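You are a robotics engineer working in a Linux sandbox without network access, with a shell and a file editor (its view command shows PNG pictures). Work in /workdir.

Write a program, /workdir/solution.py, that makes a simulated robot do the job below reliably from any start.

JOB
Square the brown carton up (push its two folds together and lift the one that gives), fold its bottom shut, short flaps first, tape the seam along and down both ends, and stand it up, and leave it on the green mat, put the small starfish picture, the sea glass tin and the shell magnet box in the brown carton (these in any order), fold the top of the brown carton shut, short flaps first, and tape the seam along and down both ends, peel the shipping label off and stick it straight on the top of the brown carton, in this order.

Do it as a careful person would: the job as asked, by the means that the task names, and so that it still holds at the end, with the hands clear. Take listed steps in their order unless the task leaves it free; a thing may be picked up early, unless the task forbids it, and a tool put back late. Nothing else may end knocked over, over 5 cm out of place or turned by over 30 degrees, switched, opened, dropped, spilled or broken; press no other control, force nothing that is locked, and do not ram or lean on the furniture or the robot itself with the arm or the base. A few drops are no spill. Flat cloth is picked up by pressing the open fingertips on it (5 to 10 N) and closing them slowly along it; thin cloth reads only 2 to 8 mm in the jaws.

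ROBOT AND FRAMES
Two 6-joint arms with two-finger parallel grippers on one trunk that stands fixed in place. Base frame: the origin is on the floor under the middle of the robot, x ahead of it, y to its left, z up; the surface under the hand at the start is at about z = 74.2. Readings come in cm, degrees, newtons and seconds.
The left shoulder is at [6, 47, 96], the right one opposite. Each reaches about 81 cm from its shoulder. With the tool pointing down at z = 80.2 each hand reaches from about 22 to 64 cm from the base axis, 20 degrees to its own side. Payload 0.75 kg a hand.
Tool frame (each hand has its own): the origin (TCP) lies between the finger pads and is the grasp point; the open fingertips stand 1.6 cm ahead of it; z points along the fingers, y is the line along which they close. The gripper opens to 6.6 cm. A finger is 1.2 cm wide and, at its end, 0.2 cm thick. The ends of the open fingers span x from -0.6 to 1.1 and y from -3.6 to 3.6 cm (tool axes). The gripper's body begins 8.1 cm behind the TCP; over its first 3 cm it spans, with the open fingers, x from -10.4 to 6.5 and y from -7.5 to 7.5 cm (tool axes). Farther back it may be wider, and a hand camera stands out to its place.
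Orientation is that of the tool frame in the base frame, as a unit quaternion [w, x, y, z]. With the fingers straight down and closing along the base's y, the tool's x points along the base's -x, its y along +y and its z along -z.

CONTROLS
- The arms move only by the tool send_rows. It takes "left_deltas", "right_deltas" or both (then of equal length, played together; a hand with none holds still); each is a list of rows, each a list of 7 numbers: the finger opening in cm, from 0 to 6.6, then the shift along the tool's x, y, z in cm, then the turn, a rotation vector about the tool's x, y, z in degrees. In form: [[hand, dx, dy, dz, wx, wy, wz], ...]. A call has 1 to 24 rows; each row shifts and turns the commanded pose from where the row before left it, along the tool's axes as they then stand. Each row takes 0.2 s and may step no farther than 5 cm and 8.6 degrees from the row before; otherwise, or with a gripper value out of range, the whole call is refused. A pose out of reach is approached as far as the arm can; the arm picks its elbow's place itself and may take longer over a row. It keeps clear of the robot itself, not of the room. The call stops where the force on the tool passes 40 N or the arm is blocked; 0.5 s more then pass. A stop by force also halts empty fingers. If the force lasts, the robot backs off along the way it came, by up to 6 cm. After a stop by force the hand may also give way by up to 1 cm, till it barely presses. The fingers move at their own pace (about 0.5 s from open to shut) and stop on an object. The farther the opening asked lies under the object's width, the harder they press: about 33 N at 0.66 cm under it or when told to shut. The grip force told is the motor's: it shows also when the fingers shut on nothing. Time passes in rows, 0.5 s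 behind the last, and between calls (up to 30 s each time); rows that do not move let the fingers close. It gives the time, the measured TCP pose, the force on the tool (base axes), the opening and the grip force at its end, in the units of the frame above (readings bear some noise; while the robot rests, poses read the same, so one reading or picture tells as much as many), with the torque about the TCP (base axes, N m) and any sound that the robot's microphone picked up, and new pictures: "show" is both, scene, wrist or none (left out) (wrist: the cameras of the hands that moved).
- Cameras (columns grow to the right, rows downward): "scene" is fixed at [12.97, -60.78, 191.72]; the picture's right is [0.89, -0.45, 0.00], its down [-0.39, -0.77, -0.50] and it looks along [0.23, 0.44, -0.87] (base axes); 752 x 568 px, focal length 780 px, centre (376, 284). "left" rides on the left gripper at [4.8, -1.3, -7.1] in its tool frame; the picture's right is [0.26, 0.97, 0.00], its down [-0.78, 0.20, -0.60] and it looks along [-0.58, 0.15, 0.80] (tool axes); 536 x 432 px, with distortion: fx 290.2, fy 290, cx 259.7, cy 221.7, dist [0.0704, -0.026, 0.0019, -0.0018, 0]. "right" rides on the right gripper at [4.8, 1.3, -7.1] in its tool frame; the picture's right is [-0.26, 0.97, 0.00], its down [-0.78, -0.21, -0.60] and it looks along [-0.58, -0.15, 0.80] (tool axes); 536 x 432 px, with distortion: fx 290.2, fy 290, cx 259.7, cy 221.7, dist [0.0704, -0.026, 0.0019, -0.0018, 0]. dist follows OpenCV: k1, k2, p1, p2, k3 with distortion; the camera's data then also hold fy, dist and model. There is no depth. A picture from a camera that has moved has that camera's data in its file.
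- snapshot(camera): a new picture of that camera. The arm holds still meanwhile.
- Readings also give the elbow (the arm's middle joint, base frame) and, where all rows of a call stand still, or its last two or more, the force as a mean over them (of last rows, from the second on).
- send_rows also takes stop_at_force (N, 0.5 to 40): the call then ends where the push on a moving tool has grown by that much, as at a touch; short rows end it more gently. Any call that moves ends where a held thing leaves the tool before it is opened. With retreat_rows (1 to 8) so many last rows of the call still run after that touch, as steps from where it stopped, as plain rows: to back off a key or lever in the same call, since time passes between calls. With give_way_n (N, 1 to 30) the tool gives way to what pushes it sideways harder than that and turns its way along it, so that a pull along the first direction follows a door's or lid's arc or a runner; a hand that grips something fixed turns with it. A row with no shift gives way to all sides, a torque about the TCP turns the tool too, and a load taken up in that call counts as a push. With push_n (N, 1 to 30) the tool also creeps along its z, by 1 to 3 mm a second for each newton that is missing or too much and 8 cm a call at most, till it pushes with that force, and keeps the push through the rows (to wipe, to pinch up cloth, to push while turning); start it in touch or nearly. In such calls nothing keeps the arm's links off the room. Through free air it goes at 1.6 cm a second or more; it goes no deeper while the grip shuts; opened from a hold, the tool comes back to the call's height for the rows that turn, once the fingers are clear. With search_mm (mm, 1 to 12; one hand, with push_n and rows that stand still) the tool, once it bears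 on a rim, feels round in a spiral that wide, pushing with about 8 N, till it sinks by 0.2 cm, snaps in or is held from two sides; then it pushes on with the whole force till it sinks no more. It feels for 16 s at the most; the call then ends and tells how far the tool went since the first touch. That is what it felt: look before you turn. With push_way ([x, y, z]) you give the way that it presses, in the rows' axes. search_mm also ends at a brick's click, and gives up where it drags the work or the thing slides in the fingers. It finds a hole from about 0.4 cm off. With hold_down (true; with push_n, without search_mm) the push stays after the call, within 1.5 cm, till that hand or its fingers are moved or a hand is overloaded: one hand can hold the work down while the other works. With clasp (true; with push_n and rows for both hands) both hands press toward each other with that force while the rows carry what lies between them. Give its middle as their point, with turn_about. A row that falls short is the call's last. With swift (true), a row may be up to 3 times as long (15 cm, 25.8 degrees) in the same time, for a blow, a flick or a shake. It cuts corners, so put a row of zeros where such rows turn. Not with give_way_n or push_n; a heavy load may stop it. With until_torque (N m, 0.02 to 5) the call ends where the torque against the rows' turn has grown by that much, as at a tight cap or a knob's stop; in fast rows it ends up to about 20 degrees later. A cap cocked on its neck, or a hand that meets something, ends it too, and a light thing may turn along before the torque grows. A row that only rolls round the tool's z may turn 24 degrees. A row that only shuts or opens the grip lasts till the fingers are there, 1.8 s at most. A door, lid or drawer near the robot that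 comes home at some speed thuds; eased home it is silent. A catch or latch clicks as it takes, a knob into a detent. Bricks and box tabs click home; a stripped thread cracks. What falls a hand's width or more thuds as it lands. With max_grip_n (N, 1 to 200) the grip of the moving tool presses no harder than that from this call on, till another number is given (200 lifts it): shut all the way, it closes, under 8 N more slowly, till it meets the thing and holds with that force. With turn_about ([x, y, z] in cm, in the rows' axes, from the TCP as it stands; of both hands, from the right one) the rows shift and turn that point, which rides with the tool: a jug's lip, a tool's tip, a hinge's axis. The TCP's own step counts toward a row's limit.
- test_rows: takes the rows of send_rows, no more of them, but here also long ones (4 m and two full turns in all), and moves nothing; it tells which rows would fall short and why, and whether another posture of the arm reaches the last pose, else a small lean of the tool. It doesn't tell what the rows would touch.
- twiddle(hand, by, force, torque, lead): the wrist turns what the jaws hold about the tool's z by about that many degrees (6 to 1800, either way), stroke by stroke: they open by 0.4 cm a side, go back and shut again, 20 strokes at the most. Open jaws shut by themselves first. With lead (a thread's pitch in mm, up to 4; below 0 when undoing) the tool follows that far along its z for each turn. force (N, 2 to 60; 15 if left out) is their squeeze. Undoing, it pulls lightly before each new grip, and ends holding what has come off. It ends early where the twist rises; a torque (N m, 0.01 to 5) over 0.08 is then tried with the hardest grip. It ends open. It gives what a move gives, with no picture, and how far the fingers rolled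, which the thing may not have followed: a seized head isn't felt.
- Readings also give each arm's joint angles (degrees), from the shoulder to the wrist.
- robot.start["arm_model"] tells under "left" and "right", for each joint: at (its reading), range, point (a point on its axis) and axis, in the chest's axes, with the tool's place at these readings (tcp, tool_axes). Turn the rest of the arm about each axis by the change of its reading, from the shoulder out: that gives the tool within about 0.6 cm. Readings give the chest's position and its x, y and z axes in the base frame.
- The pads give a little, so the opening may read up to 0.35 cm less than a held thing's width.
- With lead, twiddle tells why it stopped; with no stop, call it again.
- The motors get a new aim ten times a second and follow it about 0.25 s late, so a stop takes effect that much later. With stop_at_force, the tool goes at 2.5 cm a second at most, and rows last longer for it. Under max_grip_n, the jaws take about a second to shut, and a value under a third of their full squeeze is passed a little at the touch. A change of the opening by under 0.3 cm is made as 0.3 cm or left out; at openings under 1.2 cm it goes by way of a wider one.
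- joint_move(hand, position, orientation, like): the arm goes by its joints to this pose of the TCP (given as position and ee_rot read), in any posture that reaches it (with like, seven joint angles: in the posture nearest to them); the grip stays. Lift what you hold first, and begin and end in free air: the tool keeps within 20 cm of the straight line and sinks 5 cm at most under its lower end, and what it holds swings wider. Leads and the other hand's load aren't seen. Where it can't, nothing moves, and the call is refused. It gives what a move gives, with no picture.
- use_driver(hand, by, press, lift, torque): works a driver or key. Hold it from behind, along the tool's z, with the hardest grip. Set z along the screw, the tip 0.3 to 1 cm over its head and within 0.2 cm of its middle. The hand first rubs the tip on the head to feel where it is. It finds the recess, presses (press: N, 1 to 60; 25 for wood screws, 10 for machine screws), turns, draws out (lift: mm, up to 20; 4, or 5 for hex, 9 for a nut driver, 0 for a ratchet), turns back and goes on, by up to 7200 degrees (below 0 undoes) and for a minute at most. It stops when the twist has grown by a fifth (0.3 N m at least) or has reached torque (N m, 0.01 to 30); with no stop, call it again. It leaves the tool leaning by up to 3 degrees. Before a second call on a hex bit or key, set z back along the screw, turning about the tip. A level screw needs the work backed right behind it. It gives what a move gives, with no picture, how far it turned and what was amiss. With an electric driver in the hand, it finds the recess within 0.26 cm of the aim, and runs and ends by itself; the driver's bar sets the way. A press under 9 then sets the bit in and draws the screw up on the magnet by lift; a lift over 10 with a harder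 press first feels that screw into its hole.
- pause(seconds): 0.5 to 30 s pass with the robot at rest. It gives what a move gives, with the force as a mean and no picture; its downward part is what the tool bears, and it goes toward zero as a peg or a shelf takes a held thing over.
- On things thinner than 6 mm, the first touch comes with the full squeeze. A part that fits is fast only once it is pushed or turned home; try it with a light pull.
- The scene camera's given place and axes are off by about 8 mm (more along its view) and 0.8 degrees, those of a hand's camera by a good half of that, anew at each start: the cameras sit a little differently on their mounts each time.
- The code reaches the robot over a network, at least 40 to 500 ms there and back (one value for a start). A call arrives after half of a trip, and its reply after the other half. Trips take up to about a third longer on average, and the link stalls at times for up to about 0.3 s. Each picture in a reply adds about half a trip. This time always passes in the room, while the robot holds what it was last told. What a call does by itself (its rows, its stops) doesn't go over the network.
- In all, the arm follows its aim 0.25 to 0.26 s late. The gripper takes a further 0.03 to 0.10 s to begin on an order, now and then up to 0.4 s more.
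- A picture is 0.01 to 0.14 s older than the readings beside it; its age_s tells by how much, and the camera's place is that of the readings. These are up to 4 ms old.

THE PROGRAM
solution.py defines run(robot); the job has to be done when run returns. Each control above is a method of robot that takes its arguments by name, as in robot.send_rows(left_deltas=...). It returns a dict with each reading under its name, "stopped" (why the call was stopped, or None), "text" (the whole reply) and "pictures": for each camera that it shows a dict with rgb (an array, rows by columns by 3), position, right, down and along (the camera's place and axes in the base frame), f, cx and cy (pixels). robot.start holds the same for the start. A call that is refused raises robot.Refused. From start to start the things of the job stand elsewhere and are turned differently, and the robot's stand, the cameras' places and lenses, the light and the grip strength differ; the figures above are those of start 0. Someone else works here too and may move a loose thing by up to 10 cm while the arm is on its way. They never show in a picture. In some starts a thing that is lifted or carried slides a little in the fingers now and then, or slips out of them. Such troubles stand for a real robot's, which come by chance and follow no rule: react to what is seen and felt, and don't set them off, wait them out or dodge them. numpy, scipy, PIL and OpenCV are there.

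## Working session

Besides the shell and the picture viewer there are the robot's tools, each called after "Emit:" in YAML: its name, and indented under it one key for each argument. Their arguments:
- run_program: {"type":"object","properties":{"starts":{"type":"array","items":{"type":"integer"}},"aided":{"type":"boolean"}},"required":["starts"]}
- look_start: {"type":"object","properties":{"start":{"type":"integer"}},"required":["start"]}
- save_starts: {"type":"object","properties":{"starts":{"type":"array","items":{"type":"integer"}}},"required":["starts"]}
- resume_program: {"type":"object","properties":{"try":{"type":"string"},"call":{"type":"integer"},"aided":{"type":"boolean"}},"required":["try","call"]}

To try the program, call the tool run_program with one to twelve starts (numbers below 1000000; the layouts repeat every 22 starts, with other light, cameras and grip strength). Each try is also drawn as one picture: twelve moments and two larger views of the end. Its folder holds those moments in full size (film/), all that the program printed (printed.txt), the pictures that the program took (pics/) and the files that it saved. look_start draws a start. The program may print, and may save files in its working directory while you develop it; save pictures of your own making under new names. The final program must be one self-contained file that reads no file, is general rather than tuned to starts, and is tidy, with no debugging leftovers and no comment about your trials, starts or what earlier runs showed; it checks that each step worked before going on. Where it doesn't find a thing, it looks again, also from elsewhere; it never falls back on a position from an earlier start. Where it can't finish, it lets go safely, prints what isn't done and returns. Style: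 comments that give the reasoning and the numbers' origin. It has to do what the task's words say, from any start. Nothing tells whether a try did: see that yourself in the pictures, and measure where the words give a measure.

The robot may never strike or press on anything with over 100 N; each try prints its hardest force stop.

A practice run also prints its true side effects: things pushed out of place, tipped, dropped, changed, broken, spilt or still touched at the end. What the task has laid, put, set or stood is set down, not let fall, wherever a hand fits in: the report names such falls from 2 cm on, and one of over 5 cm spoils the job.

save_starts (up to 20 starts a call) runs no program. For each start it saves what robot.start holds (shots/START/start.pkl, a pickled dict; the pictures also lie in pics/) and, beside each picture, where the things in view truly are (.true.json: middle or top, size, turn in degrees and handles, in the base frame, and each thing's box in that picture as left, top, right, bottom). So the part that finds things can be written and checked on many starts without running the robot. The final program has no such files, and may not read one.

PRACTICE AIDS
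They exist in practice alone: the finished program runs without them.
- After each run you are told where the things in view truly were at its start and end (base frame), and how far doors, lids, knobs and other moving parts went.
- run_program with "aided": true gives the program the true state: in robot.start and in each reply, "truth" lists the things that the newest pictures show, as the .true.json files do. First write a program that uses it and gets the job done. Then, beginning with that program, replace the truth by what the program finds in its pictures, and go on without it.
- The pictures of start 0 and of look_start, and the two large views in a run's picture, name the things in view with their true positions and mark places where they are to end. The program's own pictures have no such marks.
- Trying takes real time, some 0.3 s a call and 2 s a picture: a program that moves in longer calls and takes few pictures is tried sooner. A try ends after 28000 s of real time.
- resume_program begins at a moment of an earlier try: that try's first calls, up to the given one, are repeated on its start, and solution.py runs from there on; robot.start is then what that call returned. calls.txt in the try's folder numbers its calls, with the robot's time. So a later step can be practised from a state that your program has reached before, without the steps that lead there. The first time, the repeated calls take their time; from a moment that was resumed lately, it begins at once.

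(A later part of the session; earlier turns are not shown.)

View /workdir/tmp/m.png

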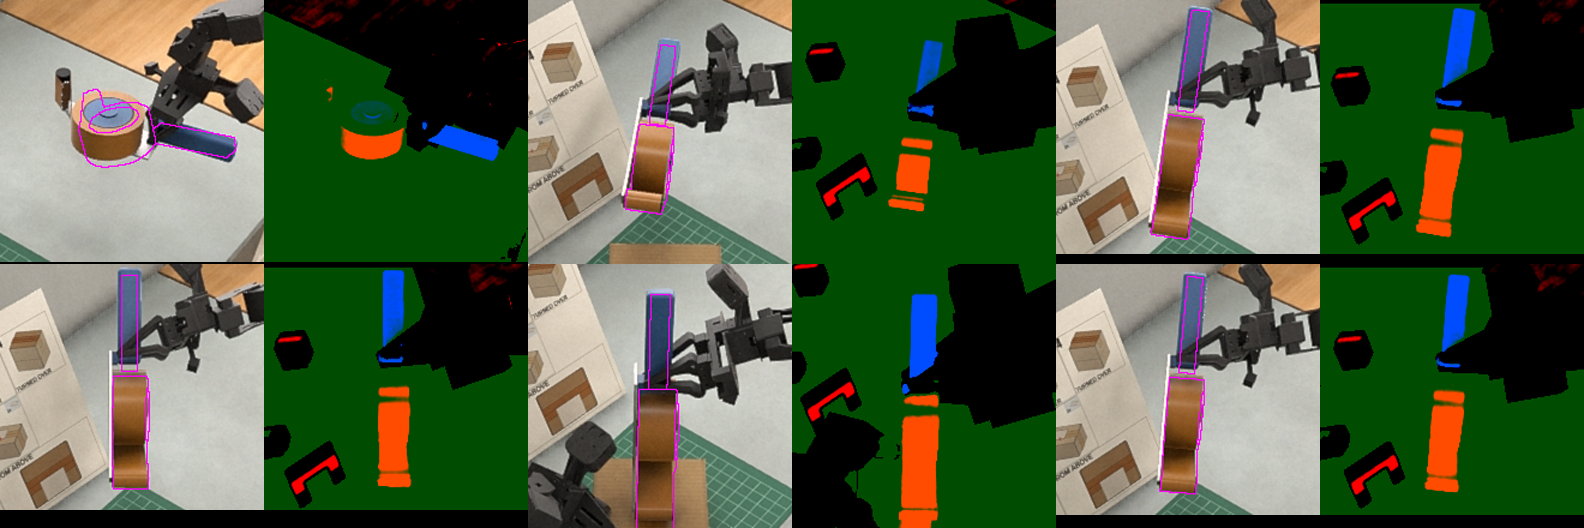

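```bash
cd /workdir; wc -l src/*.py dev/*.py; cat src/a_geom.py src/b_arm.py
```

```text
   116 src/a_geom.py
   379 src/b_arm.py
   139 src/c_view.py
   136 src/d_things.py
    96 src/e_calib.py
   190 src/f_sight.py
   144 src/g_square.py
   253 src/h_close.py
    74 src/i_turn.py
    88 src/j_load.py
    49 dev/base0.py
    14 dev/ck.py
    52 dev/dry.py
     5 dev/dry_a.py
    15 dev/e1.py
    19 dev/e2.py
    13 dev/e3.py
    21 dev/e4.py
    21 dev/e5.py
    17 dev/e6.py
    26 dev/e7.py
    19 dev/e8.py
     5 dev/ed.py
     7 dev/guns.py
   121 dev/harness.py
    65 dev/harness_old.py
    18 dev/ikgun.py
    19 dev/jfit.py
    18 dev/kfit.py
   259 dev/lib.py
    15 dev/mont.py
    16 dev/v.py
    74 dev/x0.py
     4 dev/x1.py
    16 dev/x2.py
    16 dev/x3.py
    18 dev/x4.py
    31 dev/x5.py
    21 dev/y1.py
    18 dev/y2.py
    16 dev/z1.py
  2643 total
import numpy as np
import cv2
from scipy.spatial.transform import Rotation

# ----------------------------------------------------------------------------
# Geometry.  Lengths are in cm, angles in degrees, poses are 4 x 4 matrices.
# ----------------------------------------------------------------------------
X, Y, Z = np.eye(3)
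SIGNS = np.array([(a, b, c) for a in (-1, 1) for b in (-1, 1) for c in (-1, 1)])
inv = np.linalg.inv
norm = np.linalg.norm


class Trouble(Exception):
    """A step did not work."""


class Shortfall(Trouble):
    """An arm did not get where it was sent."""


def vec(*a):
    return np.array(a, float)


def unit(v):
    return np.asarray(v, float) / norm(v)


def cos(deg):
    return np.cos(np.radians(deg))


def sin(deg):
    return np.sin(np.radians(deg))


def wrap(deg, period=360):
    return (deg + period / 2) % period - period / 2


def heading(v):
    return np.degrees(np.arctan2(v[1], v[0]))


def rot(axis, deg):
    return rot_exp(unit(axis) * deg)


def rot_exp(w):
    return cv2.Rodrigues(np.radians(np.asarray(w, float)))[0]


def rot_log(R):
    return np.degrees(Rotation.from_matrix(R).as_rotvec())


def axes(z, x=None, y=None):
    """The rotation with this z axis and with x (or y) as near to the given one as can be."""
    z = unit(z)
    x = unit(np.cross(y, z)) if x is None else unit(x - z * (x @ z))
    return np.column_stack([x, np.cross(z, x), z])


def pose(p=(0, 0, 0), R=np.eye(3)):
    M = np.eye(4)
    M[:3, :3], M[:3, 3] = R, p
    return M


def place(M, p):
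    return np.asarray(p, float) @ M[:3, :3].T + M[:3, 3]


def level_pose(x, y, turn, z=0.0):
    return pose((x, y, z), rot(Z, turn))


def block(M, half):
    return place(M, SIGNS * half)


def shifted(M, d):
    return pose(M[:3, 3] + d, M[:3, :3])


def blend(A, B, t):
    return pose(A[:3, 3] * (1 - t) + B[:3, 3] * t, A[:3, :3] @ rot_exp(rot_log(A[:3, :3].T @ B[:3, :3]) * t))


def steps_between(A, B, step, turn):
    far, angle = norm(A[:3, 3] - B[:3, 3]), norm(rot_log(A[:3, :3].T @ B[:3, :3]))
    return int(max(1, np.ceil(far / step), np.ceil(angle / turn)))


def densify(paths, step, turn):
    """Fill in poses along paths of equal length, which stay in time with each other."""
    out = [[] for _ in paths]
    for i in range(len(paths[0]) - 1):
        n = max(steps_between(p[i], p[i + 1], step, turn) for p in paths)
        for o, p in zip(out, paths):
            o += [blend(p[i], p[i + 1], k / n) for k in range(1, n + 1)]
    return out


def solve(misses, start, scale, rounds=8):
    """Gauss-Newton: the numbers that make the misses least, where misses far over scale count little."""
    p = vec(*start)
    for _ in range(rounds):
        now = misses(p)
        slopes = np.array([(misses(p + d) - now) / 1e-5 for d in 1e-5 * np.eye(len(p))])
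        weighted = slopes / (1 + (now / scale) ** 2)
        p = p - np.linalg.solve(weighted @ slopes.T + 1e-9 * np.eye(len(p)), weighted @ now)
    return p


# ----------------------------------------------------------------------------
# The arms: kinematics, collision model and a planner for moves in free air.
# Link lengths and ranges are those of robot.start["arm_model"].
# ----------------------------------------------------------------------------
TABLE = 74.0
LINKS = (((0, 0, 0), Z), ((0, 0, 0), Y), ((6, 0, 30), Y), ((0, 0, 20), Z), ((0, 0, 10), Y), ((0, 0, 10.5), Z))
LOW, HIGH = vec(-175, -104, 2, -175, -105, -175), vec(175, 70, 178, 175, 126, 175)
SWEEP = vec(1, 1, 0.8, 0.35, 0.4, 0.25)  # about the cm that the hand sweeps for a degree of each joint
GIVE = vec(0.33, 0.2, 0.22, 0.6, 0.3, 2.5)  # degrees that each joint yields to a N m (lag against torque read)
TIP = vec(0.25, 0, 1.6)  # middle of the fingertips, tool frame
PLINTH = (pose((-10, 0, 70)), vec(26, 70, 14))  # the robot's own platform


PARK = vec(-60, -15, 125, 0, 55, 0)  # beside the table, out of the scene camera's way


def tip_at(p, R):
    return pose(p - R @ TIP, R)


def pointing(toward, tilt, x):
    """Tool axes with the fingers tipped from straight down toward a level direction, and the camera's side at x."""
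    return axes(toward * sin(tilt) - Z * cos(tilt), x=x)


class Arm:
    def __init__(self, name):
        self.name = name
        self.side = 1 if name == "left" else -1
        self.shoulder = vec(6, 47 * self.side, 96)
        self.signs = vec(-1, 1, 1, -1, 1, -1) if name == "left" else np.ones(6)
        self.camera = pose((4.8, -1.26 * self.side, -7.14),
                           axes((-0.577, 0.153 * self.side, 0.802), x=vec(0.256 * self.side, 0.967, 0)))
        self.adjust(np.zeros(16))
        self.q = self.q_read = self.read = self.motors = self.told = self.sent = self.force = None
        self.width = self.grip = 6.6
        self.lean, self.trim = np.zeros(6), np.zeros(6)  # see command()
        self.push, self.point = np.zeros(3), TIP  # force to exert (base axes), and where (tool frame)
        self.weight, self.balance = 0.0, np.zeros(3)  # what the hand bears, and where (tool frame)
        self.load = np.zeros((0, 4))  # what the hand holds, as balls in the tool frame

    def adjust(self, errors):
        """Take on the calibration: what the joints' zeros, the shoulder and the camera's seat are off by."""
        self.zero = errors[:6]
        self.base = pose(self.shoulder + errors[6:9], rot_exp((*errors[9:11], 0)))
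        self.mount = pose(errors[11:14], rot_exp((*errors[14:], 0))) @ self.camera

    def take_reading(self, reply):
        w, x, y, z = reply[self.name + "_ee_rot"]
        self.told = pose(reply[self.name + "_position"], Rotation.from_quat([x, y, z, w]).as_matrix())
        self.motors = np.delete(np.array(reply[self.name + "_joint angles"], float), 2)  # the third never turns
        self.q_read = self.motors + self.zero
        self.read = self.fk(self.q_read)
        self.force = np.array(reply[self.name + "_wrist_force"], float)
        self.width = reply[self.name + "_gripper_width"]

    @property
    def aim(self):
        return self.fk(self.q)

    def frames(self, Q):
        """Origins and axes of the six joints and of the tool, for each row of joint angles."""
        A = np.radians(np.atleast_2d(Q) * self.signs)
        p, R, out = np.tile(self.base[:3, 3], (len(A), 1)), np.tile(self.base[:3, :3], (len(A), 1, 1)), []
        for k, (offset, axis) in enumerate(LINKS):
            p = p + R @ vec(*offset)
            R = R @ Rotation.from_rotvec(A[:, k:k + 1] * axis).as_matrix()
            out.append((p, R))
        return out + [(p + 9.5 * R[:, :, 2], R)]

    def fk(self, q):
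        p, R = self.frames(q)[-1]
        return pose(p[0], R[0])

    def ik(self, M):
        """Both elbow-up solutions (wrist flipped or not), and the reach that is left over."""
        M = inv(self.base) @ M
        w = M[:3, 3] - 20 * M[:3, 2]
        upper, fore, kink = np.hypot(6, 30), 30.0, heading((30, 6))
        d = np.clip(norm(w), 5, upper + fore - 1e-3)
        waist = heading(w)
        bend = np.degrees(np.arccos((d * d - upper ** 2 - fore ** 2) / (2 * upper * fore)))
        lift = np.degrees(np.arccos((d * d + upper ** 2 - fore ** 2) / (2 * upper * d)))
        shoulder, elbow = heading((w[2], norm(w[:2]))) - lift - kink, bend + kink
        W = (rot(Z, waist) @ rot(Y, shoulder + elbow)).T @ M[:3, :3]
        a, b, c = heading(W[:2, 2]), np.degrees(np.arccos(np.clip(W[2, 2], -1, 1))), heading((-W[2, 0], W[2, 1]))
< truncated lines 287-288 >
...lf.signs for t in wrists], upper + fore - norm(w)

    def lag(self):
        """How far the working point is short of its aim."""
        return place(self.aim, self.point) - place(self.read, self.point)

    def reaching(self, point, tilt=25):
        """The easiest pose with the fingertips at a point: tipped away from the shoulder."""
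        away = unit((point - self.shoulder) * (1, 1, 0))
        return tip_at(point, pointing(away, tilt, -away))

    def follow(self, q, path):
        """Joint angles along the path, from q on, and their least margin to a limit in degrees."""
        Q, margin = [], np.inf
        for M in path:
            options, spare = self.ik(M)
            q = min((q + wrap(s - q) for s in options), key=lambda s: np.abs(s - q).sum())
            margin = min(margin, (q - self.zero - LOW).min(), (HIGH - q + self.zero).min(), 5 * spare)
            Q.append(q)
        return np.array(Q), margin

    def posture(self, path):
        """Joint angles along a path in the wrist posture that keeps all of it in range, and their margin."""
        dense = [path[0]] + densify([path], 3, 6)[0]
        options = [self.follow(q, dense) for q in self.ik(path[0])[0]]
        return max(options, key=lambda o: 100 * min(o[1], 8) - np.abs((o[0][0] - self.q) * SWEEP).sum())

    def room(self, path, boxes):
        """The least room in cm that a path leaves to joint limits or obstacles; the fingers may touch the table."""
        Q, margin = self.posture(path)
        return min(margin / 4, self.clearance(Q, boxes, fingers=False).min())

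    def command(self, q):
        """The pose to send so that the joints come to rest at q.

        Each joint stays behind its command by its friction, on the side that it last moved to, and
        the shoulder also sags with the arm's weight.  The figures are a fit to the joint readings
        after free moves; uncorrected they come to 2 cm at full reach.  trim holds the remainder.
        """
        self.lean = np.clip(self.lean + (q - self.q) / 0.2, -1, 1)
        self.q = q
        f = self.frames(q)
        out = [(f[k][0][0] - self.shoulder) @ f[0][1][0, :, 0] for k in (2, 4, 6)]
        weight = vec(0.091, 0.1, 0.042) @ out  # N m at the shoulder, from elbow, wrist and tool
        friction = vec(0.12, 0.52 + 0.055 * weight, 0.36, 0.18, 0.2, 0.2)
        sag = vec(0, 0.145 * weight - 0.45, 0.1, 0, 0, 0)
        at = f[6][0][0] + np.array([self.point, self.balance]) @ f[6][1][0].T
        forces = np.array([self.push, self.weight * Z])
        torque = [(R[0] @ axis) @ np.cross(at - p[0], forces).sum(0) / 100 for (p, R), (_, axis) in zip(f, LINKS)]
        motors = q - self.zero + self.lean * friction - sag + self.trim + GIVE * self.signs * torque
        return pose(self.shoulder) @ inv(self.base) @ self.fk(motors)

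    def balls(self, Q):
        """Centres and radii of balls that cover fingers, gripper, cameras, load and links."""
        w = self.grip / 2
        hand = [(x, s * (w + y), z, r) for s in (-1, 1)
                for x, y, z, r in ((0.25, 0.2, 1, 0.7), (0, 0.7, -1.5, 1.2), (0, 1.3, -5, 2))]
        hand += [(0, y, -10.3, 2.6) for y in (-5, 0, 5)]
        hand += [(-7.6, 0, -10.6, 3.2), (-4, 0, -12, 2.5), (4.8, 0, -8.8, 2.4), (0, 0, -14.5, 3.6), (0, 0, -20, 4)]
        hand = np.vstack([hand, self.load])
        f = self.frames(Q)
        centres, radii = [f[6][0][:, None] + np.einsum("nij,kj->nki", f[6][1], hand[:, :3])], list(hand[:, 3])
        for a, b, shares, r in ((2, 4, (0, 0.2, 0.4, 0.6, 0.8), 4), (1, 2, (0.4, 0.7), 5)):
            centres.append(np.stack([f[a][0] * (1 - t) + f[b][0] * t for t in shares], 1))
            radii += [r] * len(shares)
        return np.concatenate(centres, 1), np.array(radii)

    def shape(self):
        """Corners of convex parts that cover the arm as it stands: the two fingers first."""
        f = [pose(p[0], R[0]) for p, R in self.frames(self.q_read)]
        fingers = [np.vstack([block(f[6] @ pose((0.25, s * (self.width / 2 + 0.15), 1.5)), (1.0, 0.4, 0.3)),
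                              block(f[6] @ pose((0, s * (self.width / 2 + 1.5), -6)), (2.8, 2.0, 0.1))]) for s in (-1, 1)]
        hand = [block(f[6] @ pose((x, 0, z)), half) for x, z, half in
                ((0, -9.5, (3.5, 8, 3.5)), (-2, -11.5, (9.5, 3.5, 4)), (0, -18, (4, 4.5, 6)))]
        return fingers + hand + [np.vstack([block(f[a], 4.5), block(f[b], 5.5)]) for a, b in ((4, 2), (2, 1))]

    def clearance(self, Q, boxes, other=None, fingers=True):
        """Free space round the arm for each row of joint angles; boxes are (pose, half sizes)."""
        P, r = self.balls(Q)
        free = (P[..., 2] - TABLE - r)[:, 0 if fingers else 6:].min(1)
        base = (pose(self.shoulder - Z * 6), vec(9, 9, 10))
        for M, half in [PLINTH, base] + boxes:
            e = np.abs((P - M[:3, 3]) @ M[:3, :3]) - half
            gaps = norm(np.maximum(e, 0), axis=-1) + np.minimum(e.max(-1), 0) - r
            free = np.minimum(free, gaps[:, :-2 if M is base[0] else None].min(1))  # the upper arm sits on the base
        if other:
            C, s = other.balls(other.q_read)
            free = np.minimum(free, (norm(P[:, :, None] - C[0], axis=-1) - r[:, None] - s).min((1, 2)) - 1.5)
        return free


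def joint_line(corners, step):
    out = [corners[0][None]]
    for a, b in zip(corners, corners[1:]):
        out.append(np.linspace(a, b, int(np.abs((b - a) * SWEEP).sum() / step) + 2)[1:])
    return np.vstack(out)


def plan(start, goal, clearance, margin=3.0):
    """Corners of a short joint path that keeps the margin, except close to its two ends."""
    ends = clearance(np.array([start, goal]))

    def is_free(corners):
        Q = joint_line(corners, 3)
        allowed = [c - 0.3 + 0.12 * np.abs((Q - q) * SWEEP).sum(1) for c, q in zip(ends, (start, goal))]
        return (clearance(Q) >= np.minimum(margin, np.minimum(*allowed))).all()

    if is_free([start, goal]):
        return [start, goal]
    rng = np.random.default_rng(0)
    for spread in (6, 12, 24, 48):
        detours = []
        for k in range(300):
            shares = [rng.uniform(0.2, 0.8)] if k % 2 else [rng.uniform(0, 0.3), rng.uniform(0.7, 1)]
            aside = spread * (rng.normal(size=6) / np.sqrt(SWEEP) - vec(0, 1, 0, 0, 0, 0))  # upward, on average
            vias = [start + (goal - start) * t + aside + rng.normal(size=6) * spread / 2 for t in shares]
            detours.append([start] + [np.clip(q, LOW + 8, HIGH - 8) for q in vias] + [goal])
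        for corners in sorted(detours, key=lambda c: norm(np.diff(c, axis=0) * SWEEP, axis=1).sum()):
            if is_free(corners):
                return corners
    raise Trouble("no free way for the arm")


class Mover:
    """Moves both arms to poses in the base frame."""

    def __init__(self, robot):
        self.robot = robot
        self.left, self.right = self.arms = Arm("left"), Arm("right")
        self.heard = ""  # the sounds since a step last cleared this
        self.take(robot.start)
        for arm in self.arms:
            arm.q = arm.q_read

    def take(self, reply):
        self.reply = reply
        self.heard += "".join(line for line in reply.get("text", "").splitlines() if line.startswith("heard"))
        for arm in self.arms:
            arm.take_reading(reply)

    def other(self, arm):
        return self.left if arm is self.right else self.right

    def obstacles(self):
        return []

    def jump(self, arm, q):
        """Go straight to joint angles, by the joints.  False if the robot refuses that."""
        sent = arm.command(q)
        x, y, z, w = Rotation.from_matrix(sent[:3, :3]).as_quat().tolist()
        try:
            self.take(self.robot.joint_move(hand=arm.name, position=sent[:3, 3].tolist(), orientation=[w, x, y, z],
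                                            like=np.insert(q - arm.zero, 2, 0).tolist()))
        except self.robot.Refused:
            return False
        arm.sent = sent
        return True

    def anchor(self, arm):
        """Rows are relative, so the commanded pose has to be known: a joint move in place sets it."""
        arm.trim, arm.sent = np.zeros(6), arm.told
        self.jump(arm, arm.q_read)

    def play(self, tracks, push=None, **options):
        """Play joint paths of equal length, {arm: rows of joint angles}; push ramps to {arm: force}."""
        arms, done, count = list(tracks), 0, len(next(iter(tracks.values())))
        ramps = {arm: np.linspace(arm.push, force, count + 1)[1:] for arm, force in (push or {}).items()}
        while done < count:
            rows, index = {arm: [] for arm in arms}, []
            for k in range(done, count):
                if len(index) > 21:  # a call takes 24 rows, and a step may have to be split in three
                    break
                for arm, ramp in ramps.items():
                    arm.push = ramp[k]
                split = densify([[arm.sent, arm.command(tracks[arm][k])] for arm in arms], 4.9, 8.4)
                for arm, poses in zip(arms, split):
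                    for M in poses:
                        D, arm.sent = inv(arm.sent) @ M, M
                        rows[arm].append([float(arm.grip), *D[:3, 3].tolist(), *rot_log(D[:3, :3]).tolist()])
                index += [k] * len(split[0])
            self.take(self.robot.send_rows(**{arm.name + "_deltas": rows[arm] for arm in arms}, **options))
            done, stopped = index[-1] + 1, self.reply["stopped"]
            if stopped:
                for arm in arms:
                    arm.q, arm.sent = arm.q_read, arm.told
                if "held thing left" not in stopped:
                    raise (Shortfall if "blocked" in stopped else Trouble)("the arm was stopped: " + stopped)
                # That stop also comes when card slips out from between open fingers; the steps check their holds.
                done = int(np.argmin(sum(np.abs((tracks[arm][:done] - arm.q) * SWEEP).sum(1) for arm in arms))) + 1
                done = min(max(done, index[0] + 1), count - 1) if index[0] < count - 1 else count
            elif "out of reach" in self.reply["text"]:
                for arm in arms:
                    self.anchor(arm)
                if max(np.abs((arm.q - tracks[arm][done - 1]) * SWEEP).sum() for arm in arms) > 10:
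                    raise Shortfall("a pose was out of reach")
                for arm in arms:
                    arm.q = tracks[arm][done - 1]

    def go(self, paths, step=2.0, turn=6.0, **options):
        """Straight moves through {arm: pose or list of poses}; step and turn are those of one row."""
        lists = [[arm.aim] + (p if isinstance(p, list) else [p]) for arm, p in paths.items()]
        tracks = {}
        for arm, path in zip(paths, densify(lists, step, turn)):
            tracks[arm], margin = arm.follow(arm.q, path)
            if margin < 0:
                raise Trouble("the path is out of the %s arm's range" % arm.name)
        self.play(tracks, **options)

    def nudge(self, arm, d, step=1.0):
        self.go({arm: shifted(arm.aim, d)}, step)

    def settle(self, *arms, within=0.2):
        """In free air: take out what the readings show to be left of the lag."""
        for _ in range(3):
            off = [arm for arm in arms if norm(arm.read[:3, 3] - arm.aim[:3, 3]) > within]
            if not off:
                break
            for arm in off:
                miss = arm.q - arm.q_read
                arm.trim = np.clip(arm.trim + miss, -3, 3)
                arm.lean = np.clip(arm.lean + miss / 0.4, -1, 1)
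            self.play({arm: [arm.q] * 2 for arm in off})

    def press(self, forces, rows=5, **options):
        self.play({arm: np.array([arm.q] * rows) for arm in forces}, forces, **options)

    def feel(self, arm, way, reach):
        """Step along a way till the hand falls behind, and leave the aim at the touch.  False if nothing is there.

        The forces read are mostly friction; 5 mm of lag are about 2 N.
        """
        first, lags = arm.aim, []
        for gone in np.arange(0.8, reach, 0.35):
            self.go({arm: shifted(first, way * gone)}, 0.2)
            lags.append(arm.lag() @ way)
            if lags[-1] > min(lags[-4:]) + 0.5:
                arm.q = arm.follow(arm.q, [shifted(first, way * (gone - lags[-1] + min(lags[-4:])))])[0][0]
                return True
        return False

    def let_up(self, *arms):
        """End a push before the hands move on, or they would drag what they pressed."""
        self.go({arm: shifted(arm.aim, -0.8 * unit(arm.push)) for arm in arms}, 0.3, push={arm: 0 * Z for arm in arms})

    def set_grip(self, width, *arms, **options):
        for arm in arms:
            arm.grip = width
        self.play({arm: np.array([arm.q] * 3) for arm in arms}, **options)

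    def travel(self, arm, goal, then=(), grip=None):
        """Go round all obstacles to joint angles, or to a pose in a posture that suits the poses to come."""
        if goal.ndim == 2:
            (goal, *_), margin = arm.posture([goal] + list(then))
            if margin < 0:
                raise Trouble("the path is out of the %s arm's range" % arm.name)
        arm.grip, arm.trim, boxes = arm.grip if grip is None else grip, arm.trim / 2, self.obstacles()
        for last_try in (False, False, True):
            corners = plan(arm.q, goal, lambda Q: arm.clearance(Q, boxes, self.other(arm)))
            try:
                return self.trace(arm, corners)
            except Shortfall:
                if last_try:
                    raise

    def trace(self, arm, corners):
        """Follow straight lines between joint angles."""
        rows, step = [], 2 if arm.weight > 2 else 3.5  # far out, the shoulder cannot lift a load fast
        for leg in zip(corners, corners[1:]):
            Q = joint_line(leg, 0.6)
            p, R = arm.frames(Q)[-1]
            straight, last = np.nonzero(np.abs(Q[:, 4]) < 12)[0], 0
            for k in range(1, len(Q)):
                if len(straight) and k == straight[0] + 1:  # rows cannot steer a wrist that is nearly straight
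                    self.play({arm: rows + [Q[k - 1]]})
                    rows, last = [], straight[-1] if self.jump(arm, Q[straight[-1]]) else k - 1
                if k > last and (k == len(Q) - 1 or np.trace(R[last].T @ R[k + 1]) < 1 + 2 * cos(7.3)
                                 or norm(p[k + 1] - p[last]) > step or np.abs(Q[k + 1] - Q[last]).max() > 9):
                    rows, last = rows + [Q[k]], k
        self.play({arm: rows or [corners[-1]]})

    def approach(self, paths, grip):
        """Bring the hands to the first poses of {arm: path}."""
        for arm, path in paths.items():
            self.travel(arm, path[0], path[1:], grip)
        self.settle(*paths)

    def park(self, *arms):
        for arm in arms:
            if np.abs(arm.q - PARK).max() > 5:
                self.travel(arm, PARK)
```

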